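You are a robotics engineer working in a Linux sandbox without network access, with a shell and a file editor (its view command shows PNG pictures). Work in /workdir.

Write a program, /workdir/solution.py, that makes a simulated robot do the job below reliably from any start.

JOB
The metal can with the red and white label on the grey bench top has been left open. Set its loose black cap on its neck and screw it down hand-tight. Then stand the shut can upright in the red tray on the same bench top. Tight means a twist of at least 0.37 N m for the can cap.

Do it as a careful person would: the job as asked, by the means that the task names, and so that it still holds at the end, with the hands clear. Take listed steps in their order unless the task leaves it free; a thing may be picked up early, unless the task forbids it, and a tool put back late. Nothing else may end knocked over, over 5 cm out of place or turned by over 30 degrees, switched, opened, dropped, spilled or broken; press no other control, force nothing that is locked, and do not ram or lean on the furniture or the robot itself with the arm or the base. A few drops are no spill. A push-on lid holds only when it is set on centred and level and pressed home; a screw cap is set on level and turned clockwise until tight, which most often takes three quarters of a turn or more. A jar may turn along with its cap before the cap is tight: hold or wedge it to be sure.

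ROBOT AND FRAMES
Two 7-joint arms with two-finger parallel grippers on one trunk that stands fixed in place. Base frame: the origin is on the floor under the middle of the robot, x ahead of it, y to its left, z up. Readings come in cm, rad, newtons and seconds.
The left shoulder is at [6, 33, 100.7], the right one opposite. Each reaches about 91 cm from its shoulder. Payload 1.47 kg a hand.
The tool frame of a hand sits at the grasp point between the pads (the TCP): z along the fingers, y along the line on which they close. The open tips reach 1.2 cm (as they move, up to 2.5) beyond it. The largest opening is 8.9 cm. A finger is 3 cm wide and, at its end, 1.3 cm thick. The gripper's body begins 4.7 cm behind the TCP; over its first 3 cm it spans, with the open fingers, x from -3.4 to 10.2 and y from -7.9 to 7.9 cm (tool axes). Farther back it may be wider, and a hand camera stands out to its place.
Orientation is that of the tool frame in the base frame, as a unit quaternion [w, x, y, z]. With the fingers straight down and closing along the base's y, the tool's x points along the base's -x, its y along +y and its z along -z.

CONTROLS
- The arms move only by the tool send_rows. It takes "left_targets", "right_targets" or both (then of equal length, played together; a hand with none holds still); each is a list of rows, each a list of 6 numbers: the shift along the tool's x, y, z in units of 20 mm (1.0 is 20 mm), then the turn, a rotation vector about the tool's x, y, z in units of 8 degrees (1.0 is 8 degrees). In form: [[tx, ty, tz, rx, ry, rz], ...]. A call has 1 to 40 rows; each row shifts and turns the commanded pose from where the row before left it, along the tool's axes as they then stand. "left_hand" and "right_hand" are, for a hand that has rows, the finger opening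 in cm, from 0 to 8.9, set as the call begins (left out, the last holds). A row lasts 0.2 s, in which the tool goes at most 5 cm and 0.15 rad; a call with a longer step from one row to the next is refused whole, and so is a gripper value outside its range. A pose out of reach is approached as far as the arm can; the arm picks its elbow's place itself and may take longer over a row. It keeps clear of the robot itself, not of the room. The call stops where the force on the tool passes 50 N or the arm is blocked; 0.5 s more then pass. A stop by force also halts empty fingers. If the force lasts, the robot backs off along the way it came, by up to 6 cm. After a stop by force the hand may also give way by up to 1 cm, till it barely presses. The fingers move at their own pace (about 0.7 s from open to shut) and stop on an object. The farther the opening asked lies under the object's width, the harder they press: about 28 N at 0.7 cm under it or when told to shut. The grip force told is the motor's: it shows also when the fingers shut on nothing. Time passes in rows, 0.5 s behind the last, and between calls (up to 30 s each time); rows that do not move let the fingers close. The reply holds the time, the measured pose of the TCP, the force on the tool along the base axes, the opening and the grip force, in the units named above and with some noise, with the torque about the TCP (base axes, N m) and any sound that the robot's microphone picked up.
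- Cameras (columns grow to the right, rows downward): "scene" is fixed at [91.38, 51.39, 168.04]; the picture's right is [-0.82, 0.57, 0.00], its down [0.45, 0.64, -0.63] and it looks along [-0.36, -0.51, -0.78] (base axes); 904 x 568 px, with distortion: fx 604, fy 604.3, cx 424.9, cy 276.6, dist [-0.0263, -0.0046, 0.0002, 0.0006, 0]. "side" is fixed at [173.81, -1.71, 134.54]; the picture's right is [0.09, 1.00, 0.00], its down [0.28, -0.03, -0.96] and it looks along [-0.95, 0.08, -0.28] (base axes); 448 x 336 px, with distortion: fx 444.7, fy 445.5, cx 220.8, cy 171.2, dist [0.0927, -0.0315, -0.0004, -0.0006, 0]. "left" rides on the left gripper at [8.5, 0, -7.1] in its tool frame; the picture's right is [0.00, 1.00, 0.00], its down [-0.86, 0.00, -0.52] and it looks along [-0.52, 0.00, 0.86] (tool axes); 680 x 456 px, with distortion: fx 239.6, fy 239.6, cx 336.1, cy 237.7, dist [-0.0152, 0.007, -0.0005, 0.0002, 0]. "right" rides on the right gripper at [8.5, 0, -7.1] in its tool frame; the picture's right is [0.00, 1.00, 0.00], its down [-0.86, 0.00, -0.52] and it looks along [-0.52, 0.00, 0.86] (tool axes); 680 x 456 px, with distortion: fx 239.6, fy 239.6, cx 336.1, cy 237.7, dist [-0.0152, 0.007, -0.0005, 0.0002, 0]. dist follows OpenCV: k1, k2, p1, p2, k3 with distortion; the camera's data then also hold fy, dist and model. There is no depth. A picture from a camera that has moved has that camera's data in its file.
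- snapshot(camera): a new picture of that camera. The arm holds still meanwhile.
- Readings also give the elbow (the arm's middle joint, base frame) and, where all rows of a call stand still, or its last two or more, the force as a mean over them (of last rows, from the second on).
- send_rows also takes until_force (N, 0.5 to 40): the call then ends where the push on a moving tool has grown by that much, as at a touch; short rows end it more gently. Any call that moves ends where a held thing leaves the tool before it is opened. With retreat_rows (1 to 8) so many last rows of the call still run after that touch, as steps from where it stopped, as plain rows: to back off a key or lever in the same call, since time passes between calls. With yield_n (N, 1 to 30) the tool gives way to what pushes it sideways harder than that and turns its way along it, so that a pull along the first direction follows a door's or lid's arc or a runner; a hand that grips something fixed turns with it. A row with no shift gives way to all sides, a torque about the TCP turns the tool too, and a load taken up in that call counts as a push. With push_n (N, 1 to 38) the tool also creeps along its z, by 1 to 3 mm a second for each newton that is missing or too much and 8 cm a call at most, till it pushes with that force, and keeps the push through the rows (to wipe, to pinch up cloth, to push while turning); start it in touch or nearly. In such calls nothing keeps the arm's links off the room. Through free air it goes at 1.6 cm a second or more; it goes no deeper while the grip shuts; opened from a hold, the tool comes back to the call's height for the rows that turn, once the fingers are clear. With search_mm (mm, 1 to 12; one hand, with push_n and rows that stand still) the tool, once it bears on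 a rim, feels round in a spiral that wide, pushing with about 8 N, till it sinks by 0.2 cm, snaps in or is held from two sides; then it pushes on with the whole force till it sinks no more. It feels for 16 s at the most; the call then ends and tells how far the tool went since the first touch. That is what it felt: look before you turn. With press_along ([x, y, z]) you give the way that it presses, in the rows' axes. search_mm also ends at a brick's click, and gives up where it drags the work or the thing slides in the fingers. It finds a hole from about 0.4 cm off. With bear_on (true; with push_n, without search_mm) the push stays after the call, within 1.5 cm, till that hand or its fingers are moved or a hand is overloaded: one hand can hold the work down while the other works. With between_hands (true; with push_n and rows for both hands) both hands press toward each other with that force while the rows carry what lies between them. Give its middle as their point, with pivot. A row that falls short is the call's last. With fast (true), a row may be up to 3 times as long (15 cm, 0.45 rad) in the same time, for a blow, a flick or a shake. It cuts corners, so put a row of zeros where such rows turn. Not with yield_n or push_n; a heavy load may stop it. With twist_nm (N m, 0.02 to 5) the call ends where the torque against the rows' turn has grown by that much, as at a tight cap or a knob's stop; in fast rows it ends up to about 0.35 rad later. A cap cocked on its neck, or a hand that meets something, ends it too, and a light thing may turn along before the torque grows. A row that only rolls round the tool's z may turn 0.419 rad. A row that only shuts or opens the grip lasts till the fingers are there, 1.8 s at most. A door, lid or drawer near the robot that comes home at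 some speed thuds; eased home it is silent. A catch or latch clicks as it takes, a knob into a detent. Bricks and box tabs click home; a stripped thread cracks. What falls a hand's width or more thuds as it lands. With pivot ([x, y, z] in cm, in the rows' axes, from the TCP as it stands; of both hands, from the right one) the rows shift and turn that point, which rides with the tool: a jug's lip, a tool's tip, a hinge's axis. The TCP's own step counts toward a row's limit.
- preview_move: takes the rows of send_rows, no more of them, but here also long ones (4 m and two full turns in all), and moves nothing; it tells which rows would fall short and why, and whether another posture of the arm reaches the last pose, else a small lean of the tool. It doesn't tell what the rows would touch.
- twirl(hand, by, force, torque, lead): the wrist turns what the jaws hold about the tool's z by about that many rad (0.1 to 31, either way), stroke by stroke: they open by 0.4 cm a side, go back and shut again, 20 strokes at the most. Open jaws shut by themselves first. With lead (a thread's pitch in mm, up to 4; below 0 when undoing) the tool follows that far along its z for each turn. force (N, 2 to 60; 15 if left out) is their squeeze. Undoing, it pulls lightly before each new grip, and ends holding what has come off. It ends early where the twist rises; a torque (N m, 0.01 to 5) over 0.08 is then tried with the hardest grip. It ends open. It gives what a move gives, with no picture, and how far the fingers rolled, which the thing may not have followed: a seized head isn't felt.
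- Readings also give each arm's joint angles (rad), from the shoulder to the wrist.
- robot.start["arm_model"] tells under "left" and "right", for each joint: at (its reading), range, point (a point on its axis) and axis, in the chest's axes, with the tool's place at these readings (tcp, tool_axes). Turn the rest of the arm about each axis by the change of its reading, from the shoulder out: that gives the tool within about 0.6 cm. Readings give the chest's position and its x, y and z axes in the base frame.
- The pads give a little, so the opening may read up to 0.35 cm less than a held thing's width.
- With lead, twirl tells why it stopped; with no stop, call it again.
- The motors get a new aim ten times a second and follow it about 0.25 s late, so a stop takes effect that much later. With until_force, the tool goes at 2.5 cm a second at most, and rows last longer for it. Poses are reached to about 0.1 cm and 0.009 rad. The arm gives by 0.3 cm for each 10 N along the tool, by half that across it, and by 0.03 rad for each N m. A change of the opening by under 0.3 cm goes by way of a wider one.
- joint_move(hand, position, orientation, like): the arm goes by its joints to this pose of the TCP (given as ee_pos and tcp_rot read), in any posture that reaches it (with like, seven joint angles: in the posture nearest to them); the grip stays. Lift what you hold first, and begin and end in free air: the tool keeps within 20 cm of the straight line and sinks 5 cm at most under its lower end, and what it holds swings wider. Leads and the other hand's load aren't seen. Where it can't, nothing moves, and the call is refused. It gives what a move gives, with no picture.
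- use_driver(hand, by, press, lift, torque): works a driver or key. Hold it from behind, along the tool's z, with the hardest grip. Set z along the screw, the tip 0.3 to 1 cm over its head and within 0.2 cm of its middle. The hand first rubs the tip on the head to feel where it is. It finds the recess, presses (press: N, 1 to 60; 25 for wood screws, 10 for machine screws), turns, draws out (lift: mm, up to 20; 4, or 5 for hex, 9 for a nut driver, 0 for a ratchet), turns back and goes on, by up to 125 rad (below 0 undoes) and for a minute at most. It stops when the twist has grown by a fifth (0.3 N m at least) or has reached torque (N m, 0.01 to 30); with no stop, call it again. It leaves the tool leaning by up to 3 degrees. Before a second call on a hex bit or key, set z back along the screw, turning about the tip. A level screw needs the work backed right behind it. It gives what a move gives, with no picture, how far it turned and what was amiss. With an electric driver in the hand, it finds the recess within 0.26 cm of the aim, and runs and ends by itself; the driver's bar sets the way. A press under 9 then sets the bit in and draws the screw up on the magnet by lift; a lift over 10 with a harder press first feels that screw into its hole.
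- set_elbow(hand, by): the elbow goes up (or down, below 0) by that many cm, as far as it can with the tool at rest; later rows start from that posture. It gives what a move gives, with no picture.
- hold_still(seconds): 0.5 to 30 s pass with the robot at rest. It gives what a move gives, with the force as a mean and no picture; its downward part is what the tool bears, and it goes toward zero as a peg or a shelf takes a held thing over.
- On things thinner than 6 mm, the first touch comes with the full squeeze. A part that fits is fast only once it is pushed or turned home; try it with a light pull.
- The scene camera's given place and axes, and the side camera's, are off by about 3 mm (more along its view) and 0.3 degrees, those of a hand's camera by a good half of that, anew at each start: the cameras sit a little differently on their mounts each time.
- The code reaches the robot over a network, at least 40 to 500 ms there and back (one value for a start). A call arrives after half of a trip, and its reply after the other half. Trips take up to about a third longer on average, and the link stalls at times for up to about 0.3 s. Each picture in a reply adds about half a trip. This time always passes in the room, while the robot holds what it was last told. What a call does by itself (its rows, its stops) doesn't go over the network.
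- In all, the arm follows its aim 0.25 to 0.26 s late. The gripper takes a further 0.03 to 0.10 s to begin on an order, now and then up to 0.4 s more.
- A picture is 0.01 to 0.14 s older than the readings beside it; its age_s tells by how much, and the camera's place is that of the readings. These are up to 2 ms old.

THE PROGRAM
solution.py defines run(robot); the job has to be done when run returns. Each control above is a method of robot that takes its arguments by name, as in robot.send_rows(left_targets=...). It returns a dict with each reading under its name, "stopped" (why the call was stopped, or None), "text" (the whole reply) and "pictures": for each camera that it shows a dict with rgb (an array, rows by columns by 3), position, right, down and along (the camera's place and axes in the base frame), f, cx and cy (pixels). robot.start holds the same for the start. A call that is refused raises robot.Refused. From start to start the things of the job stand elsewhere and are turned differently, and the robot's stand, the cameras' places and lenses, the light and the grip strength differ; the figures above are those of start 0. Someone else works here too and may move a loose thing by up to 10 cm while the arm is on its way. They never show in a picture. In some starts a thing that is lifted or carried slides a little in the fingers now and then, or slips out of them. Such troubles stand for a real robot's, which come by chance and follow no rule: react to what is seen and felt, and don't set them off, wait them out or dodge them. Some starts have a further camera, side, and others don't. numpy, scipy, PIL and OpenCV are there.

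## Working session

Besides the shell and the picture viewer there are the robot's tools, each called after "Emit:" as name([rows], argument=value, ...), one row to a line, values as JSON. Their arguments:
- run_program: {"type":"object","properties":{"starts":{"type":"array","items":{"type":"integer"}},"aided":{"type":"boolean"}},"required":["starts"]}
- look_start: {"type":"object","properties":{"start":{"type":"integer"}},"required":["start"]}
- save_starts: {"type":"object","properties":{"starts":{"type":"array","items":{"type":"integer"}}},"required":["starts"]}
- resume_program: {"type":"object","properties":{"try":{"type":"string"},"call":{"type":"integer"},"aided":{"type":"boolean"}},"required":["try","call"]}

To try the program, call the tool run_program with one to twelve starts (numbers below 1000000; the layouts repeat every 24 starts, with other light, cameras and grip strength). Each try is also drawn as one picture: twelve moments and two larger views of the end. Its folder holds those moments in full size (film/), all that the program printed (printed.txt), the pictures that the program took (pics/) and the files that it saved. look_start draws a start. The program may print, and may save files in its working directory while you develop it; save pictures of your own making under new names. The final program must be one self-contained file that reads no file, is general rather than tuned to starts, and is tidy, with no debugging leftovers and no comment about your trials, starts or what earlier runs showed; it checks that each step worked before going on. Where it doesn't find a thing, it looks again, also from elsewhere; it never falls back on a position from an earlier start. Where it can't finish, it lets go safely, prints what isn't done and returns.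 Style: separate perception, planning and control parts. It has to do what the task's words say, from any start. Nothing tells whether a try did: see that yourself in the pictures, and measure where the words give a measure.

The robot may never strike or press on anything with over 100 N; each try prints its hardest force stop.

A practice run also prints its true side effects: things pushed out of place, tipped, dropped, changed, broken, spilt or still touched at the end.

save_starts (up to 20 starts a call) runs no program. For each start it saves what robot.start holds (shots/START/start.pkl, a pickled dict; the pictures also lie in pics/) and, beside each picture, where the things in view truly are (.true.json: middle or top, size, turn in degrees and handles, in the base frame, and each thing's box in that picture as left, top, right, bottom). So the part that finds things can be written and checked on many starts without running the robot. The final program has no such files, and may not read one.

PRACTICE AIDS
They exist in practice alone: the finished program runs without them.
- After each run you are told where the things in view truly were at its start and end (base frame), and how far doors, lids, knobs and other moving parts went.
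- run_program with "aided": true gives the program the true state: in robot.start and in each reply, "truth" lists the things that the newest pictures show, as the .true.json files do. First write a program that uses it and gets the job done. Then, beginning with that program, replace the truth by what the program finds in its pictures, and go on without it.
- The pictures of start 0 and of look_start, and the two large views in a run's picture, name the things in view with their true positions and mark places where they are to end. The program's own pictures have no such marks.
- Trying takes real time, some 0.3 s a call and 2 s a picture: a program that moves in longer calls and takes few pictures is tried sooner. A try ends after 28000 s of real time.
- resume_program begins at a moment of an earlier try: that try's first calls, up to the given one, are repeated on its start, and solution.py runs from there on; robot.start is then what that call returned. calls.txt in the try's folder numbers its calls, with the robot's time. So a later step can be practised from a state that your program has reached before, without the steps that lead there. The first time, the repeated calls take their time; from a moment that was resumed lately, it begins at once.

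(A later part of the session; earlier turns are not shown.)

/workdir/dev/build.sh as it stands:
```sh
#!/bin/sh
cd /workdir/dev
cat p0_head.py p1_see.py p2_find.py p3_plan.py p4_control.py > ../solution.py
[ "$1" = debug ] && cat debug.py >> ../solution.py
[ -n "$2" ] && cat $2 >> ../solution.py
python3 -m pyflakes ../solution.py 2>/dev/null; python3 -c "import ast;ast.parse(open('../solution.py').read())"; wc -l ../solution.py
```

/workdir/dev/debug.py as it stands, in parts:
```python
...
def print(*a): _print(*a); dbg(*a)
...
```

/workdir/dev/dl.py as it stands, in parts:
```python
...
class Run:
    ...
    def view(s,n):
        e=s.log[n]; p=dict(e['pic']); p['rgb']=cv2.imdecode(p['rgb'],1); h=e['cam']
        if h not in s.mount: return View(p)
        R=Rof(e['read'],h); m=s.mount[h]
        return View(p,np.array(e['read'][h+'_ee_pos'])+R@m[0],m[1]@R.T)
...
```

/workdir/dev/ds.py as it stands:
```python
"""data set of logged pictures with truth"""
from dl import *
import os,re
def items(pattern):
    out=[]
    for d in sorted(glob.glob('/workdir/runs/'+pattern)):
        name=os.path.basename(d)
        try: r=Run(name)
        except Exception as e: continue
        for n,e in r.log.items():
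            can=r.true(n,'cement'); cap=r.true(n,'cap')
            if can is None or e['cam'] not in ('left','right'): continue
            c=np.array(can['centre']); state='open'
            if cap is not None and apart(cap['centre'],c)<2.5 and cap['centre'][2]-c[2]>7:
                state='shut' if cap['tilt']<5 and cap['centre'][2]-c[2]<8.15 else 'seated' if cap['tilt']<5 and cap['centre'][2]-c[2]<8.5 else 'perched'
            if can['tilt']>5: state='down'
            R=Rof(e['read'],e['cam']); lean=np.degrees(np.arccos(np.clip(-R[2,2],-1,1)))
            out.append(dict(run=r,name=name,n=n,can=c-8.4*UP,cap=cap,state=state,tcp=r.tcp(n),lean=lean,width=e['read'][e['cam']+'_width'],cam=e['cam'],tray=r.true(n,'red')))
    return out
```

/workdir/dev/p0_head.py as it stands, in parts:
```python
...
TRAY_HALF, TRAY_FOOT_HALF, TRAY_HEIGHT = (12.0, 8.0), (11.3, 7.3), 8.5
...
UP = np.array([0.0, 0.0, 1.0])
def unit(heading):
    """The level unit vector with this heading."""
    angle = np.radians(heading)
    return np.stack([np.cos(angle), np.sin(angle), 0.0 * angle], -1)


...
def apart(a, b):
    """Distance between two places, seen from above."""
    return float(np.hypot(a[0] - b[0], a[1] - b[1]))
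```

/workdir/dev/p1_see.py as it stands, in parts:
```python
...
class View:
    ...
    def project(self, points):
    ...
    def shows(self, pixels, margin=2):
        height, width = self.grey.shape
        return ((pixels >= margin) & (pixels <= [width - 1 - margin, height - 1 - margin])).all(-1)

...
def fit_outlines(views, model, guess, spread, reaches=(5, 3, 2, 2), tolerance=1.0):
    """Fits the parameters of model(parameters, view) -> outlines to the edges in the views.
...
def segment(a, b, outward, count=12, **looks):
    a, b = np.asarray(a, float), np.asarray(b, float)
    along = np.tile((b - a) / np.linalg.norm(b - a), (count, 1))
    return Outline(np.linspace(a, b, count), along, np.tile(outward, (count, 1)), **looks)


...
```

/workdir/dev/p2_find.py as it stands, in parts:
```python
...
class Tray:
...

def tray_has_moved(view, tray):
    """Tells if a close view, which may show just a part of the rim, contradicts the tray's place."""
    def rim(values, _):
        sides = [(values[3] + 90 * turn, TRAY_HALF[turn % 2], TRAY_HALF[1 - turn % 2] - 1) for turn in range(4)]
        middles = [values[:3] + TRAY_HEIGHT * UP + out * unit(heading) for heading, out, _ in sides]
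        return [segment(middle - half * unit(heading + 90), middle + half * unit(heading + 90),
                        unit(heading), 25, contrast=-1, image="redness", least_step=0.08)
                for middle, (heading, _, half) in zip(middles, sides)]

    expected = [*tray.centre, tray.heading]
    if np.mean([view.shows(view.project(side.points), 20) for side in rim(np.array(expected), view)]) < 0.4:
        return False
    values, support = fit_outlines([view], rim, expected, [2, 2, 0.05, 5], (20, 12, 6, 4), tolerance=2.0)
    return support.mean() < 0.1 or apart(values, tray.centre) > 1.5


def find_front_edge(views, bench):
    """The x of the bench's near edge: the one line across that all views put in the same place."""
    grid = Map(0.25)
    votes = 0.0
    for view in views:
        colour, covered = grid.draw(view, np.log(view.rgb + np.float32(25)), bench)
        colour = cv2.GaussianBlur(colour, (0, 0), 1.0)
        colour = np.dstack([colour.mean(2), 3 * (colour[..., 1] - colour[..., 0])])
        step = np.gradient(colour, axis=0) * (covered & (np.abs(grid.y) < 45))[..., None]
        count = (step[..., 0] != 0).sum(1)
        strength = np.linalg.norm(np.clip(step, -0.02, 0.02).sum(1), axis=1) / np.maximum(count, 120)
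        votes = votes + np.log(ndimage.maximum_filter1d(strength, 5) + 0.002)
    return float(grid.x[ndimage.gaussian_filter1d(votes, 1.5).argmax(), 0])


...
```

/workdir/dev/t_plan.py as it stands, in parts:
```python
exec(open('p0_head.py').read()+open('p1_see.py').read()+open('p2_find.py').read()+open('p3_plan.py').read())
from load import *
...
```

View /workdir/pics/z.png

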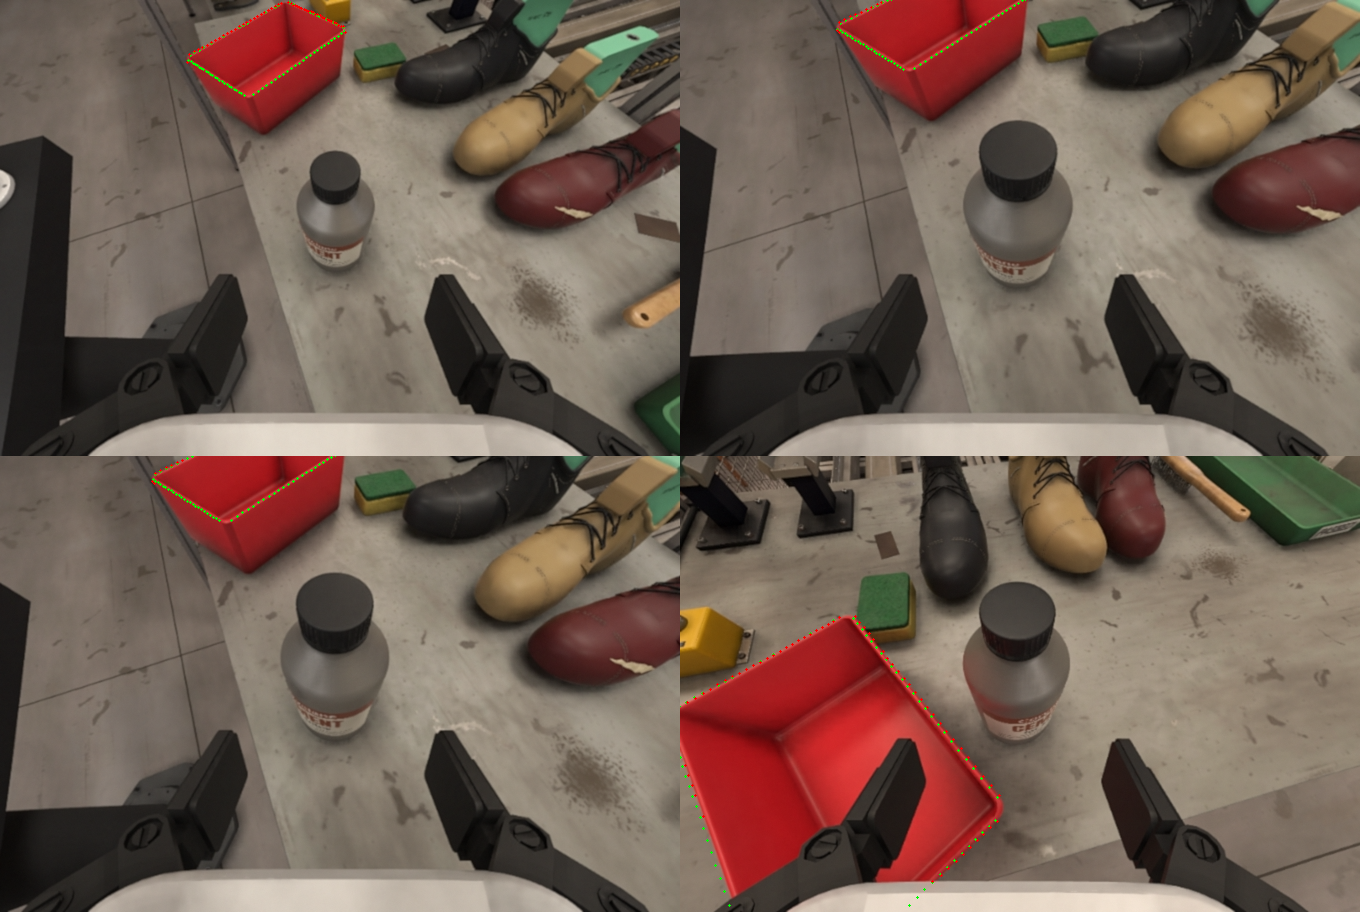

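```bash
cd /workdir/dev; python3 - <<'EOF'
s=open('p2_find.py').read()
a=s.index("def tray_has_moved"); b=s.index("def find_front_edge")
s=s[:a]+'''def tray_has_moved(view, tray):
    """Tells if a close view, which may show just a part of the tray, contradicts its place."""
    def sides(values, _):
        outlines = []
        for turn in range(4):
            outward, along = unit(values[3] + 90 * turn), unit(values[3] + 90 * turn + 90)
            faces_camera = (view.position - tray.centre) @ unit(tray.heading + 90 * turn) > TRAY_HALF[turn % 2] + 2
            half, height = (TRAY_FOOT_HALF, 0.0) if faces_camera else (TRAY_HALF, TRAY_HEIGHT)
            middle, reach = values[:3] + half[turn % 2] * outward + height * UP, (half[1 - turn % 2] - 1) * along
            outlines.append(segment(middle - reach, middle + reach, outward, 25,
                                    contrast=-1, image="redness", least_step=0.08))
        return outlines

    expected = np.array([*tray.centre, tray.heading])
    in_view = np.mean([view.shows(view.project(side.points), 20) for side in sides(expected, view)])
    if in_view < 0.4:
        return False
    values, support = fit_outlines([view], sides, expected, [2, 2, 0.05, 5], (20, 12, 6, 4), tolerance=2.0)
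    return support.mean() < 0.25 * in_view or apart(values, tray.centre) > 2.0


'''+s[b:]
open('p2_find.py','w').write(s)
EOF
cat > t_tm.py <<'EOF'
from ds import *
import re
rng=np.random.default_rng(0); res={0:[],4:[],7:[],10:[]}
for it in items('0[12][0-9]_*'):
    if it['tray'] is None or it['lean']<50 or it['tcp'][2]>97.5 or it['width']<8.5 or it['state'] not in('open','shut'): continue
    v=it['run'].view(it['n']); c=np.array(it['tray']['centre'][:2]+[80.]); h=it['tray']['yaw']
    for d in res:
        for k in range(1 if d==0 else 2):
            m=tray_has_moved(v,Tray(c+d*unit(rng.uniform(0,360))+rng.normal(0,.1,3),h)); res[d].append(m)
            if d==0 and m: print('false',it['name'],it['n'])
print({d:(len(r),np.mean(r).round(2)) for d,r in res.items()})
EOF
python3 t_tm.py
```

```text
{0: (207, np.float64(0.0)), 4: (414, np.float64(0.37)), 7: (414, np.float64(0.41)), 10: (414, np.float64(0.45))}
```

```bash
cd /workdir/dev; ./build.sh debug
```

```text
1281 ../solution.py
```

Emit:
run_program(starts=[30,32,35,36,37,39,40,41,42,44,45,46], aided=true)

```text
start 30: the program ran to its end; ended at 291 s after 138 calls; force stops 0; side effects: none; picture: runs/025_start30/film.png
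truly, at the start (base frame, cm): empty cement can middle [81.4, -7.7, 88.4], turned 77.0 degrees; red parts tray middle [66.1, 33.0, 84.2], turned 35.0 degrees; can cap middle [67.0, -20.0, 80.8], turned -90.0 degrees
truly, at the end (base frame, cm): empty cement can middle [65.5, 32.9, 88.8], turned 80.0 degrees; red parts tray middle [66.1, 33.0, 84.2], turned 35.0 degrees; can cap middle [65.5, 32.9, 96.8], turned 12.0 degrees
truly, parts that move: left out button slides from 0 (shut) to 4 (open) mm: -0 at the start, -0 to -0 on the way, -0 at the end; enabling button slides from 0 (shut) to 4 (open) mm: -0 at the start, -0 to -0 on the way, -0 at the end; mode switch turns from 0 (shut) to 60 (open) degrees: 0 at the start, 0 to 0 on the way, 0 at the end
The cap is tightened to 0.62 N m.
Done: the can is shut tight and stands in the tray.

start 32: the program ran to its end; ended at 334 s after 152 calls; force stops 0; side effects: none; picture: runs/025_start32/film.png
truly, at the start (base frame, cm): empty cement can middle [79.3, -1.1, 88.4], turned 147.0 degrees; red parts tray middle [73.3, 27.8, 84.2], turned 116.0 degrees
truly, at the end (base frame, cm): empty cement can middle [73.0, 27.9, 88.8], turned 141.0 degrees; red parts tray middle [73.3, 27.8, 84.2], turned 116.0 degrees; can cap middle [73.0, 27.9, 96.8], turned 1.0 degrees
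truly, parts that move: left out button slides from 0 (shut) to 4 (open) mm: -0 at the start, -0 to -0 on the way, -0 at the end; enabling button slides from 0 (shut) to 4 (open) mm: -0 at the start, -0 to -0 on the way, -0 at the end; mode switch turns from 0 (shut) to 60 (open) degrees: 0 at the start, 0 to 0 on the way, 0 at the end
The cap is tightened to 0.63 N m.
Done: the can is shut tight and stands in the tray.

start 35: the program ran to its end; ended at 332 s after 165 calls; force stops 0; side effects: none; picture: runs/025_start35/film.png
truly, at the start (base frame, cm): empty cement can middle [70.3, -10.2, 88.4], turned 180.0 degrees; red parts tray middle [70.4, 23.0, 84.2], turned 70.0 degrees
truly, at the end (base frame, cm): empty cement can middle [70.1, 23.3, 88.8], turned -161.0 degrees; red parts tray middle [70.4, 23.0, 84.2], turned 70.0 degrees; can cap middle [70.1, 23.3, 96.8], turned 22.0 degrees
truly, parts that move: left out button slides from 0 (shut) to 4 (open) mm: -0 at the start, -0 to -0 on the way, -0 at the end; enabling button slides from 0 (shut) to 4 (open) mm: -0 at the start, -0 to -0 on the way, -0 at the end; mode switch turns from 0 (shut) to 60 (open) degrees: 0 at the start, 0 to 0 on the way, 0 at the end
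The cap is tightened to 0.61 N m.
Setback: the left hand lost what it held
Done: the can is shut tight and stands in the tray.

start 36: the program ran to its end; ended at 317 s after 154 calls; force stops 0; side effects: none; picture: runs/025_start36/film.png
truly, at the start (base frame, cm): empty cement can middle [83.6, -0.6, 88.4], turned 136.0 degrees; red parts tray middle [71.0, 47.4, 84.2], turned -54.0 degrees
truly, at the end (base frame, cm): empty cement can middle [70.9, 47.2, 88.8], turned 139.0 degrees; red parts tray middle [71.0, 47.4, 84.2], turned -54.0 degrees; can cap middle [70.9, 47.2, 96.8], turned 6.0 degrees; sponge middle [94.0, 39.5, 81.6]
truly, parts that move: left out button slides from 0 (shut) to 4 (open) mm: -0 at the start, -0 to -0 on the way, -0 at the end; enabling button slides from 0 (shut) to 4 (open) mm: -0 at the start, -0 to -0 on the way, -0 at the end; mode switch turns from 0 (shut) to 60 (open) degrees: 0 at the start, 0 to 0 on the way, 0 at the end
The cap is tightened to 0.70 N m.
Done: the can is shut tight and stands in the tray.

start 37: the program ran to its end; ended at 289 s after 142 calls; force stops 0; side effects: none; picture: runs/025_start37/film.png
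truly, at the start (base frame, cm): empty cement can middle [66.8, 3.0, 88.4], turned 38.0 degrees; red parts tray middle [72.8, 29.7, 84.2], turned 80.0 degrees
truly, at the end (base frame, cm): empty cement can middle [72.5, 29.8, 88.8], turned 36.0 degrees; red parts tray middle [72.8, 29.7, 84.2], turned 80.0 degrees; can cap middle [72.5, 29.8, 96.8], turned 2.0 degrees
truly, parts that move: left out button slides from 0 (shut) to 4 (open) mm: -0 at the start, -0 to -0 on the way, -0 at the end; enabling button slides from 0 (shut) to 4 (open) mm: -0 at the start, -0 to -0 on the way, -0 at the end; mode switch turns from 0 (shut) to 60 (open) degrees: 0 at the start, 0 to 0 on the way, 0 at the end
The cap is tightened to 0.66 N m.
Done: the can is shut tight and stands in the tray.

start 39: the program ran to its end; ended at 291 s after 143 calls; force stops 0; side effects: none; picture: runs/025_start39/film.png
truly, at the start (base frame, cm): empty cement can middle [81.8, -9.2, 88.4], turned 41.0 degrees; red parts tray middle [71.6, 40.3, 84.2], turned 15.0 degrees
truly, at the end (base frame, cm): empty cement can middle [71.3, 40.1, 88.8], turned 50.0 degrees; red parts tray middle [71.6, 40.3, 84.2], turned 15.0 degrees; can cap middle [71.3, 40.1, 96.8], turned 10.0 degrees
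truly, parts that move: left out button slides from 0 (shut) to 4 (open) mm: -0 at the start, -0 to -0 on the way, -0 at the end; enabling button slides from 0 (shut) to 4 (open) mm: -0 at the start, -0 to -0 on the way, -0 at the end; mode switch turns from 0 (shut) to 60 (open) degrees: 0 at the start, 0 to 0 on the way, 0 at the end
The cap is tightened to 0.67 N m.
Done: the can is shut tight and stands in the tray.

start 40: the program ran to its end; ended at 332 s after 136 calls; force stops 0; side effects: none; picture: runs/025_start40/film.png
truly, at the start (base frame, cm): empty cement can middle [76.7, -3.3, 88.4], turned 129.0 degrees; red parts tray middle [74.3, 34.0, 84.2], turned 67.0 degrees
truly, at the end (base frame, cm): empty cement can middle [74.3, 33.8, 88.8], turned 129.0 degrees; red parts tray middle [74.3, 34.0, 84.2], turned 67.0 degrees; can cap middle [74.3, 33.8, 96.8], turned 9.0 degrees
truly, parts that move: left out button slides from 0 (shut) to 4 (open) mm: -0 at the start, -0 to -0 on the way, -0 at the end; enabling button slides from 0 (shut) to 4 (open) mm: -0 at the start, -0 to -0 on the way, -0 at the end; mode switch turns from 0 (shut) to 60 (open) degrees: 0 at the start, 0 to 0 on the way, 0 at the end
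The cap is tightened to 0.62 N m.
Done: the can is shut tight and stands in the tray.

start 41: the program ran to its end; ended at 553 s after 271 calls; force stops 0; side effects: red tray was pushed out of place; picture: runs/025_start41/film.png
truly, at the start (base frame, cm): empty cement can middle [78.4, -8.7, 88.4], turned -73.0 degrees; red parts tray middle [72.4, 19.6, 84.2], turned -90.0 degrees; can cap middle [67.0, -20.0, 80.8], turned -90.0 degrees
truly, at the end (base frame, cm): empty cement can middle [73.8, 51.7, 88.8], turned -80.0 degrees; red parts tray middle [73.6, 51.9, 84.2], turned -94.0 degrees; can cap middle [73.8, 51.7, 96.8], turned 14.0 degrees; sponge middle [89.0, 34.5, 81.6]; enabling button middle [88.8, 57.5, 85.2], slid to -0.0 (shut 0.0, open 0.4)
truly, parts that move: left out button slides from 0 (shut) to 4 (open) mm: -0 at the start, -0 to -0 on the way, -0 at the end; enabling button slides from 0 (shut) to 4 (open) mm: -0 at the start, -0 to -0 on the way, -0 at the end; mode switch turns from 0 (shut) to 60 (open) degrees: 0 at the start, 0 to 0 on the way, 0 at the end
The cap is tightened to 0.61 N m.
Setback: it did not come to stand where it should
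Setback: it did not come to stand where it should
Setback: could not find the can, its cap or the tray
Done: the can is shut tight and stands in the tray.

start 42: the program ran to its end; ended at 351 s after 159 calls; force stops 0; side effects: none; picture: runs/025_start42/film.png
truly, at the start (base frame, cm): empty cement can middle [77.5, -6.4, 88.4], turned -7.0 degrees; red parts tray middle [70.8, 30.5, 84.2], turned 23.0 degrees
truly, at the end (base frame, cm): empty cement can middle [70.6, 30.7, 88.8], turned -7.0 degrees; red parts tray middle [70.8, 30.5, 84.2], turned 23.0 degrees; can cap middle [70.6, 30.7, 96.8], turned 6.0 degrees
truly, parts that move: left out button slides from 0 (shut) to 4 (open) mm: -0 at the start, -0 to -0 on the way, -0 at the end; enabling button slides from 0 (shut) to 4 (open) mm: -0 at the start, -0 to -0 on the way, -0 at the end; mode switch turns from 0 (shut) to 60 (open) degrees: 0 at the start, 0 to 0 on the way, 0 at the end
The cap is tightened to 0.63 N m.
Done: the can is shut tight and stands in the tray.

start 44: the program ran to its end; ended at 336 s after 138 calls; force stops 0; side effects: none; picture: runs/025_start44/film.png
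truly, at the start (base frame, cm): empty cement can middle [80.6, 3.9, 88.4], turned -59.0 degrees; red parts tray middle [67.6, 31.8, 84.2], turned -152.0 degrees
truly, at the end (base frame, cm): empty cement can middle [67.4, 31.9, 88.8], turned -60.0 degrees; red parts tray middle [67.6, 31.8, 84.2], turned -152.0 degrees; can cap middle [67.4, 31.9, 96.8], turned 7.0 degrees; sponge middle [89.0, 29.5, 81.6]
truly, parts that move: left out button slides from 0 (shut) to 4 (open) mm: -0 at the start, -0 to -0 on the way, -0 at the end; enabling button slides from 0 (shut) to 4 (open) mm: -0 at the start, -0 to -0 on the way, -0 at the end; mode switch turns from 0 (shut) to 60 (open) degrees: 0 at the start, 0 to 0 on the way, 0 at the end
The cap is tightened to 0.62 N m.
Done: the can is shut tight and stands in the tray.

start 45: the program ran to its end; ended at 309 s after 144 calls; force stops 0; side effects: none; picture: runs/025_start45/film.png
truly, at the start (base frame, cm): empty cement can middle [83.6, -5.4, 88.4], turned 32.0 degrees; red parts tray middle [70.7, 18.8, 84.2], turned 69.0 degrees
truly, at the end (base frame, cm): empty cement can middle [70.4, 18.7, 88.8], turned 31.0 degrees; red parts tray middle [70.7, 18.8, 84.2], turned 69.0 degrees; can cap middle [70.4, 18.7, 96.8], turned -3.0 degrees
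truly, parts that move: left out button slides from 0 (shut) to 4 (open) mm: -0 at the start, -0 to -0 on the way, -0 at the end
The cap is tightened to 0.64 N m.
Done: the can is shut tight and stands in the tray.

start 46: the program ran to its end; ended at 367 s after 176 calls; force stops 0; side effects: none; picture: runs/025_start46/film.png
truly, at the start (base frame, cm): empty cement can middle [78.1, -7.9, 88.4], turned -88.0 degrees; red parts tray middle [80.8, 11.0, 84.2], turned -102.0 degrees
truly, at the end (base frame, cm): empty cement can middle [80.7, 11.0, 88.8], turned -86.0 degrees; red parts tray middle [80.8, 11.0, 84.2], turned -102.0 degrees; can cap middle [80.7, 11.0, 96.8], turned 7.0 degrees
truly, parts that move: left out button slides from 0 (shut) to 4 (open) mm: -0 at the start, -0 to -0 on the way, -0 at the end; right out button slides from 0 (shut) to 4 (open) mm: -0 at the start, -0 to -0 on the way, -0 at the end; left in button slides from 0 (shut) to 4 (open) mm: -0 at the start, -0 to -0 on the way, -0 at the end; right in button slides from 0 (shut) to 4 (open) mm: -0 at the start, -0 to -0 on the way, -0 at the end; reset button slides from 0 (shut) to 4 (open) mm: -0 at the start, -0 to -0 on the way, -0 at the end; stop mushroom slides from 0 (shut) to 6 (open) mm: 0 at the start, 0 to 0 on the way, 0 at the end
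The cap is tightened to 0.67 N m.
Done: the can is shut tight and stands in the tray.
```

```bash
cd /workdir/runs; awk '/tightened/{f=1} f' 025_start41/log.txt | grep -v "find_\|snap\|refine\|joint\|set_e" | sed 's/ q=.*ez=[0-9]*//' | cut -c1-170 | sed -n 10,140p
```

```text
  #81 [196] l send_ 18 {'left_hand': 8.9} p=[ 50.    48.06 117.6 ] F=[-0.  0. -0.] Tz=0.02 w=8.86  
== survey
  #84 [204] r send_ 10  p=[ 54.01 -19.88 116.16] F=[-0.  1.  0.] Tz=-0.01 w=8.91  
  #85 [207] l send_ 9  p=[ 53.95  23.91 115.89] F=[ 0. -0. -1.] Tz=0.01 w=8.86  
      read_scene -> Scene(bench=np.float64(79.97202311189761), edge=55.0, tray=Tray(centre=array([72.34, 19.63, 79.91]), heading=np.float64(90.24112605945456)), can=array
== move_can
== take_can
  #88 [213] l send_ 9  p=[ 49.76  48.05 117.93] F=[1. 0. 0.] Tz=-0.02 w=8.86  
  #89 [215] r send_ 4  p=[ 54.74  -9.95 109.86] F=[-0.  0. -0.] Tz=-0.01 w=8.91  
      preview every row is in reach
  #90 [216] r send_ 3 {'right_hand': 8.9} p=[ 54.99 -10.22 101.79] F=[-0. -0.  0.] Tz=0.02 w=8.91  
  #92 [218] r send_ 3 {'right_hand': 8.9} p=[57.84 -8.4  95.8 ] F=[-0.  0.  0.] Tz=-0.01 w=8.91  
      tray_has_moved -> False (0.1s)
  #94 [220] r send_ 1  p=[60.14 -7.54 94.1 ] F=[-0. -0. -0.] Tz=-0.02 w=8.91  
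  #95 [223] r send_ 7 {'until_force': 4} p=[65.63 -5.15 90.19] F=[-0. -0. -0.] Tz=-0.02 w=8.91  
  #96 [224] r send_ 1 {'until_force': 4} p=[65.42 -5.03 90.17] F=[ 0. -0. -1.] Tz=0.01 w=8.91  
  #97 [226] r send_ 4 {'right_hand': 0.0} p=[65.41 -5.01 90.17] F=[-0. -1. -1.] Tz=0.05 w=7.91  
  #98 [228] r send_ 9  p=[71.62 -0.66 91.52] F=[-0.  1. -1.] Tz=-0.02 w=7.91  
        TRUE ment can [72.0, -0.5, 89.8] 0 -90.0
        TRUE can cap [72.0, -0.4, 97.7] 0 4.0
  #99 [230] r send_ 5 {'until_force': 3} p=[71.76 -0.55 90.17] F=[-0.  0.  1.] Tz=0.02 w=7.91 stopped in row 5 (right hand): the force on the tool changed by as much as w
        TRUE ment can [72.1, -0.4, 88.4] 0 -90.0
        TRUE can cap [72.1, -0.3, 96.4] 0 4.0
  #100 [232] r send_ 3 {'right_hand': 8.9} p=[71.68 -0.58 90.18] F=[ 0.  0. -0.] Tz=0.0 w=8.88  
== clear_hands
  #101 [234] r send_ 6  p=[65.85 -3.63 94.5 ] F=[ 0.  2. -0.] Tz=0.02 w=8.88  
  #102 [235] r send_ 4  p=[ 65.78  -3.66 105.25] F=[ 0. -0. -0.] Tz=0.0 w=8.88  
  #103 [240] r send_ 17 {'right_hand': 8.9} p=[ 50.39 -47.81 117.55] F=[ 0.  1. -0.] Tz=-0.02 w=8.88  
== survey
  #108 [249] r send_ 10  p=[ 54.18 -19.79 115.96] F=[ 0.  0. -0.] Tz=0.01 w=8.88  
  #109 [251] l send_ 9  p=[ 54.25  24.07 115.91] F=[ 1.  0. -0.] Tz=-0.02 w=8.86  
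      read_scene -> Scene(bench=np.float64(79.97202311189761), edge=55.0, tray=Tray(centre=array([72.34, 19.66, 79.87]), heading=np.float64(90.35334823957386)), can=array
== move_can
== take_can
  #112 [257] r send_ 10  p=[ 49.81 -48.16 118.04] F=[-0.  2. -0.] Tz=-0.03 w=8.88  
  #113 [260] l send_ 9  p=[ 60.32  -1.01 110.11] F=[-0.  0.  1.] Tz=-0.04 w=8.86  
      preview every row is in reach
  #114 [263] l send_ 3 {'left_hand': 8.9} p=[ 60.07  -0.96 101.7 ] F=[ 0.  0. -0.] Tz=-0.03 w=8.86  
  #116 [264] l send_ 3 {'left_hand': 8.9} p=[63.37 -1.06 95.89] F=[-0. -1. -0.] Tz=0.03 w=8.86  
      tray_has_moved -> False (0.1s)
  #118 [266] l send_ 2  p=[65.92 -0.89 94.26] F=[ 0. -1.  0.] Tz=0.02 w=8.86  
  #119 [270] l send_ 8 {'until_force': 4} p=[71.53 -0.21 90.31] F=[0. 0. 0.] Tz=0.0 w=8.86  
  #120 [270] l send_ 1 {'until_force': 4} p=[71.7  -0.53 90.17] F=[-0.  0. -1.] Tz=0.03 w=8.86  
  #121 [272] l send_ 4 {'left_hand': 0.0} p=[71.7  -0.51 90.16] F=[-0.  1. -0.] Tz=0.02 w=7.93  
        TRUE can cap [72.2, -0.5, 96.4] 0 3.0
  #122 [276] l send_ 16  p=[ 71.72  19.43 101.17] F=[-0. -0. -1.] Tz=-0.03 w=4.14  
        TRUE ment can [71.8, 19.3, 90.6] 1 -90.0
        TRUE rts tray [73.1, 35.3, 84.2] 0 -93.0
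        TRUE can cap [71.8, 19.4, 98.6] 1 4.0
  #123 [278] l send_ 24 {'until_force': 3} p=[71.61 19.55 99.  ] F=[ 0. -0.  0.] Tz=0.0 w=4.14 stopped in row 6 (left hand): the force on the tool changed by as much as w
        TRUE ment can [71.7, 19.4, 88.4] 1 -90.0
        TRUE can cap [71.7, 19.5, 96.4] 1 4.0
Setback: it did not come to stand where it should
== clear_hands
        TRUE rts tray [73.1, 35.5, 84.2] 0 -93.0
        TRUE can cap [71.7, 19.7, 96.4] 1 4.0
  #126 [284] l send_ 3  p=[ 71.63  19.68 101.05] F=[-0. -1. -1.] Tz=0.02 w=4.14  
        TRUE ment can [71.7, 19.5, 90.5] 1 -90.0
        TRUE can cap [71.7, 19.7, 98.5] 1 4.0
  #127 [286] l send_ 11  p=[ 71.64  -0.49 100.99] F=[ 1.  0. -1.] Tz=-0.01 w=4.14  
        TRUE ment can [71.7, -0.7, 90.4] 1 -90.0
        TRUE can cap [71.7, -0.5, 98.4] 1 4.0
  #128 [288] l send_ 23 {'until_force': 3} p=[71.62 -0.54 99.03] F=[ 0. -0.  0.] Tz=-0.02 w=4.14 stopped in row 6 (left hand): the force on the tool changed by as much as
        TRUE ment can [71.7, -0.7, 88.4] 1 -90.0
        TRUE can cap [71.7, -0.6, 96.4] 1 4.0
  #129 [290] l send_ 3 {'left_hand': 6.2} p=[71.62 -0.54 99.03] F=[-0. -0.  0.] Tz=0.0 w=6.22  
        TRUE can cap [71.6, -0.8, 96.4] 0 4.0
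  #130 [292] l send_ 6  p=[ 65.08  -0.97 103.67] F=[1. 1. 0.] Tz=0.02 w=6.22  
  #131 [293] l send_ 1  p=[ 65.13  -1.04 104.95] F=[-1.  1.  1.] Tz=-0.01 w=6.22  
  #132 [297] l send_ 18 {'left_hand': 8.9} p=[ 50.01  48.22 118.13] F=[-0.  0. -0.] Tz=0.0 w=8.88  
== survey
  #135 [303] r send_ 10  p=[ 53.72 -19.97 115.82] F=[ 0. -0.  0.] Tz=-0.03 w=8.88  
  #136 [305] l send_ 9  p=[ 53.84  23.97 116.07] F=[ 0.  0. -0.] Tz=-0.01 w=8.88  
      read_scene -> Scene(bench=np.float64(79.97202311189761), edge=55.0, tray=Tray(centre=array([73.08, 35.51, 79.95]), heading=np.float64(87.44981486253349)), can=array
== move_can
== take_can
  #139 [312] l send_ 9  p=[ 50.32  48.02 118.04] F=[-1. -0.  0.] Tz=0.01 w=8.88  
  #140 [314] r send_ 6  p=[ 62.17  -7.58 109.8 ] F=[ 1. -1.  0.] Tz=0.0 w=8.88  
      preview every row is in reach
  #141 [316] r send_ 3 {'right_hand': 8.9} p=[ 61.7   -8.15 101.69] F=[ 0.  1. -1.] Tz=0.01 w=8.88  
  #143 [318] r send_ 3 {'right_hand': 8.9} p=[64.76 -5.75 96.02] F=[-1. -1.  0.] Tz=-0.02 w=8.88  
      tray_has_moved -> False (0.1s)
  #145 [319] r send_ 1  p=[66.37 -4.5  94.28] F=[ 0. -0. -0.] Tz=0.03 w=8.88  
  #146 [320] r send_ 1  p=[66.55 -4.37 94.29] F=[-0. -0. -0.] Tz=0.0 w=8.88  
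  #147 [324] r send_ 8 {'until_force': 4} p=[71.36 -0.99 90.17] F=[0. 0. 0.] Tz=0.02 w=8.88  
  #148 [326] r send_ 4 {'right_hand': 0.0} p=[71.35 -0.99 90.19] F=[-0.  1. -0.] Tz=0.01 w=7.89  
  #149 [329] r send_ 14  p=[72.57 15.26 91.56] F=[-0. -1.  0.] Tz=0.02 w=7.89  
        TRUE ment can [72.8, 15.4, 89.7] 0 -91.0
        TRUE can cap [72.8, 15.4, 97.7] 0 3.0
  #150 [331] r send_ 5 {'until_force': 3} p=[72.69 15.06 90.22] F=[ 0.  0. -0.] Tz=-0.01 w=7.89 stopped in row 5 (right hand): the force on the tool changed by as much as
        TRUE ment can [73.0, 15.2, 88.4] 0 -91.0
        TRUE can cap [73.0, 15.2, 96.4] 0 3.0
  #151 [332] r send_ 3 {'right_hand': 8.9} p=[72.68 15.14 90.24] F=[-0. -0.  0.] Tz=0.03 w=8.89  
== clear_hands
  #152 [334] r send_ 6  p=[67.29 11.24 94.83] F=[ 0. -0. -0.] Tz=0.01 w=8.89  
  #153 [336] r send_ 4  p=[ 67.54  11.34 105.09] F=[-0. -0.  0.] Tz=-0.02 w=8.89  
  #154 [341] r send_ 22 {'right_hand': 8.9} p=[ 50.02 -48.15 117.9 ] F=[0. 1. 0.] Tz=-0.04 w=8.89  
== survey
  #159 [350] r send_ 10  p=[ 53.89 -20.   116.04] F=[-0.  1. -0.] Tz=0.01 w=8.89  
  #160 [353] l send_ 9  p=[ 54.04  24.08 116.15] F=[ 1. -0.  0.] Tz=0.02 w=8.88  
      read_scene -> Scene(bench=np.float64(79.97202311189761), edge=55.0, tray=Tray(centre=array([73.03, 35.51, 79.89]), heading=np.float64(87.44584940599718)), can=array
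== move_can
== take_can
  #163 [360] r send_ 10  p=[ 50.03 -47.91 118.  ] F=[0. 0. 0.] Tz=0.02 w=8.89  
  #164 [361] l send_ 5  p=[ 60.98  16.06 110.11] F=[ 0.  1. -1.] Tz=0.0 w=8.88  
      preview every row is in reach
  #165 [363] l send_ 3 {'left_hand': 8.9} p=[ 60.76  16.26 101.61] F=[-0. -0.  0.] Tz=0.01 w=8.88  
  #167 [364] l send_ 3 {'left_hand': 8.9} p=[64.47 16.12 95.88] F=[ 1. -0. -1.] Tz=-0.02 w=8.88  
      tray_has_moved -> False (0.1s)
  #169 [366] l send_ 1  p=[66.64 15.87 94.15] F=[-1. -1.  1.] Tz=0.02 w=8.88  
  #170 [367] l send_ 1  p=[66.9  15.63 94.21] F=[ 0.  1. -1.] Tz=0.01 w=8.88  
  #171 [370] l send_ 7 {'until_force': 4} p=[72.67 15.25 90.09] F=[ 0.  1. -0.] Tz=-0.04 w=8.88  
  #172 [372] l send_ 4 {'left_hand': 0.0} p=[72.66 15.25 90.09] F=[-1.  0.  0.] Tz=0.0 w=7.94  
  #173 [376] l send_ 16  p=[ 72.71  35.53 101.05] F=[ 0. -0. -1.] Tz=-0.01 w=4.1  
        TRUE ment can [73.0, 35.9, 90.4] 3 -85.0
        TRUE rts tray [73.6, 51.9, 84.2] 0 -94.0
        TRUE can cap [72.9, 35.5, 98.3] 3 9.0
  #174 [378] l send_ 24 {'until_force': 3} p=[72.56 35.4  99.21] F=[1. 1. 1.] Tz=0.03 w=4.1 stopped in row 6 (left hand): the force on the tool changed by as much as was 
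        TRUE ment can [72.9, 35.7, 88.5] 3 -85.0
        TRUE can cap [72.8, 35.4, 96.5] 3 9.0
Setback: it did not come to stand where it should
== clear_hands
  #177 [382] l send_ 2  p=[ 72.56  35.46 101.08] F=[ 1.  0. -1.] Tz=0.01 w=4.1  
        TRUE ment can [72.8, 35.8, 90.4] 3 -85.0
        TRUE can cap [72.8, 35.5, 98.4] 3 9.0
  #178 [385] l send_ 11  p=[ 72.67  15.06 101.26] F=[ 0. -0. -2.] Tz=0.02 w=4.1  
        TRUE ment can [72.9, 15.4, 90.6] 2 -84.0
        TRUE can cap [72.9, 15.0, 98.5] 2 10.0
  #179 [387] l send_ 24 {'until_force': 3} p=[72.63 15.23 99.2 ] F=[ 0. -0.  0.] Tz=-0.01 w=4.1 stopped in row 7 (left hand): the force on the tool changed by as much as 
        TRUE ment can [72.8, 15.6, 88.5] 2 -85.0
        TRUE can cap [72.8, 15.2, 96.5] 2 9.0
```

View /workdir/runs/025_start41/film.png

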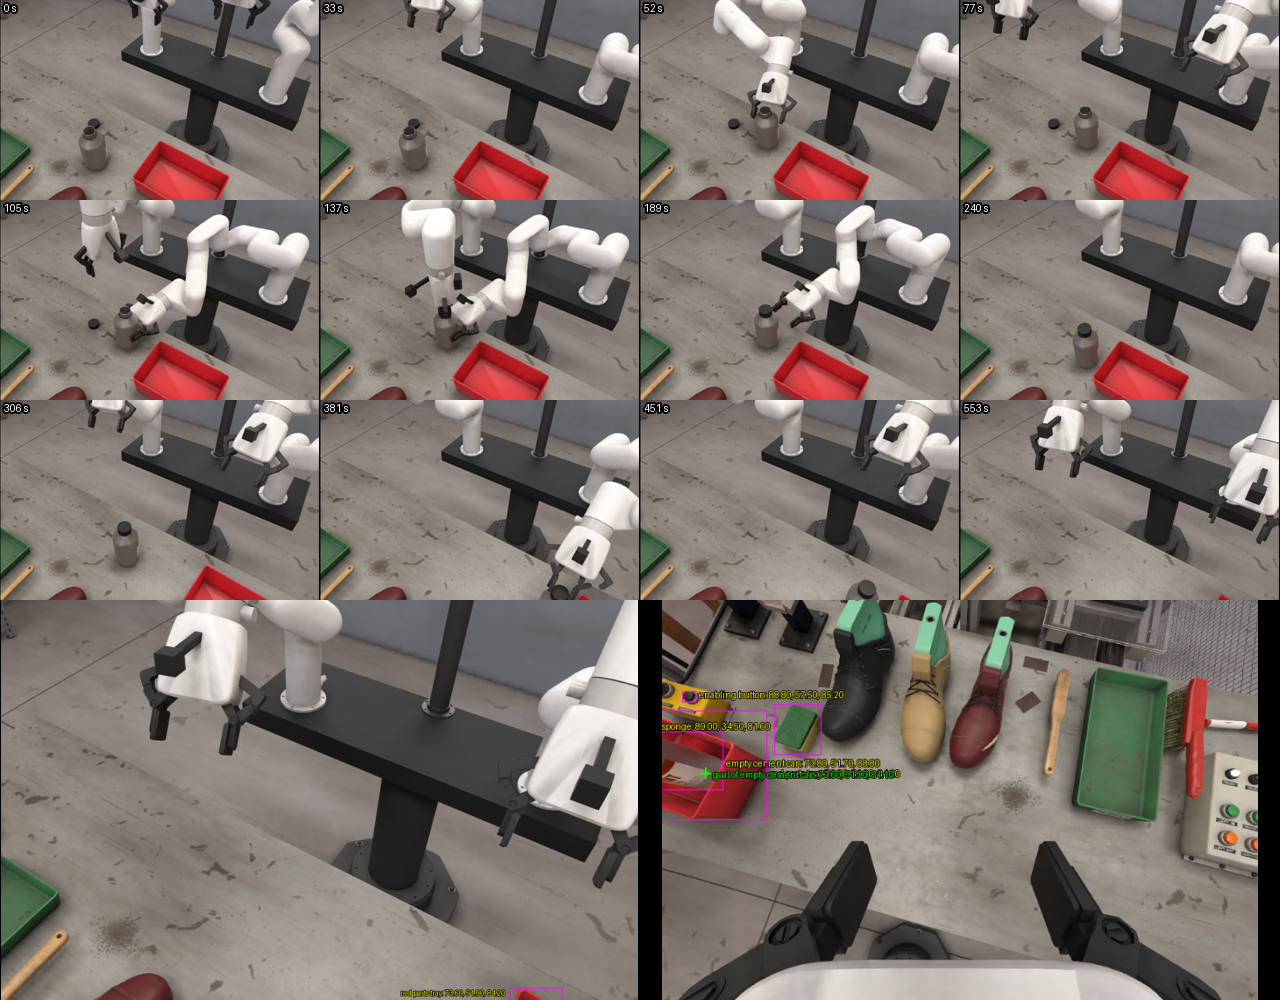

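```bash
cd /workdir/dev; cat > slips.py <<'EOF'
import re,glob,sys,numpy as np
for d in sorted(glob.glob('/workdir/runs/'+sys.argv[1])):
    try: L=open(d+'/log.txt').read().split('\n')
    except: continue
    step='';out=[];held={}
    for i,l in enumerate(L):
        if l.startswith('== '): 
            if l[3:] in('move_can','take_cap','survey','screw_cap','move_cap'): step=l[3:]
            continue
        m=re.match(r"  #(\d+) \[(\d+)\] (\w) send_ (\d+) (\{.*?\})? ?p=\[(.*?)\].* w=([\d.]+) ",l)
        if not m: continue
        n,t,h,rows,opt,p,w=m.groups(); p=np.array(p.split(),float); w=float(w); opt=opt or ''
        if "hand': 0.0" in opt and step in('move_can','take_cap'): held[h]=(p,w,int(t),step); continue
        if h in held:
            p0,w0,t0,s=held[h]
            if "_hand'" in opt:
                if s=='move_can':
                    dz=p[2]-p0[2]; 
                    if dz>0.75 or w<0: out.append(f'can slide {dz:.1f} (#{n})')
                del held[h]
            elif w<w0-0.6:
                out.append(f"{s} w {w0}->{w} at #{n} {int(t)-t0}s moved {np.round(p-p0,1)} of {rows} rows {re.findall('row [0-9]+',l)}"); del held[h]
    if out: print(d.split('/')[-1],*out,sep='\n     ')
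EOF
python3 slips.py '0[12]*'
```

```text
017_start10
     can slide 1.5 (#41)
     take_cap w 4.12->0.0 at #97 62s moved [ 0.3  7.2 20.1] of 12 rows ['row 8']
     move_can w 7.87->0.0 at #168 4s moved [ 0.  -0.  11.2] of 16 rows ['row 8']
017_start12
     take_cap w 4.09->0.01 at #420 4s moved [-7.3 11.6 18.4] of 10 rows ['row 10']
018_start11
     can slide 1.4 (#94)
     move_can w 7.73->0.01 at #114 3s moved [-0.1  0.2 10.9] of 15 rows ['row 7']
     can slide 11.1 (#136)
018_start12
     can slide 1.7 (#99)
018_start4
     can slide 11.0 (#117)
018_start7
     can slide 1.4 (#20)
     can slide 1.1 (#96)
     can slide 1.4 (#124)
018_start9
     can slide 1.2 (#22)
     can slide 1.7 (#93)
     can slide 1.3 (#115)
022_start12
     can slide 1.4 (#21)
022_start17
     can slide 1.3 (#95)
     move_can w 7.94->0.0 at #114 3s moved [ 0.4  3.4 11.1] of 16 rows ['row 9']
     move_can w 7.69->0.0 at #136 3s moved [ 0.3 11.8 11. ] of 15 rows ['row 13']
022_start19
     move_can w 7.91->0.0 at #135 2s moved [-0.1  0.1 10.7] of 14 rows ['row 8']
022_start23
     can slide 1.5 (#19)
024_start19
     move_can w 7.93->0.0 at #122 2s moved [-0.1  0.2 11.2] of 14 rows ['row 8']
     can slide 1.1 (#146)
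025_start35
     can slide 1.2 (#24)
     can slide 1.3 (#99)
     move_can w 7.85->0.01 at #120 2s moved [ 0.3  1.5 11.3] of 16 rows ['row 8']
025_start37
     can slide 1.3 (#97)
025_start41
     can slide 1.3 (#22)
     move_can w 7.93->4.14 at #122 4s moved [ 0.  19.9 11. ] of 16 rows []
     move_can w 7.94->4.1 at #173 4s moved [ 0.  20.3 11. ] of 16 rows []
     can slide 1.3 (#202)
025_start45
     can slide 1.5 (#25)
```

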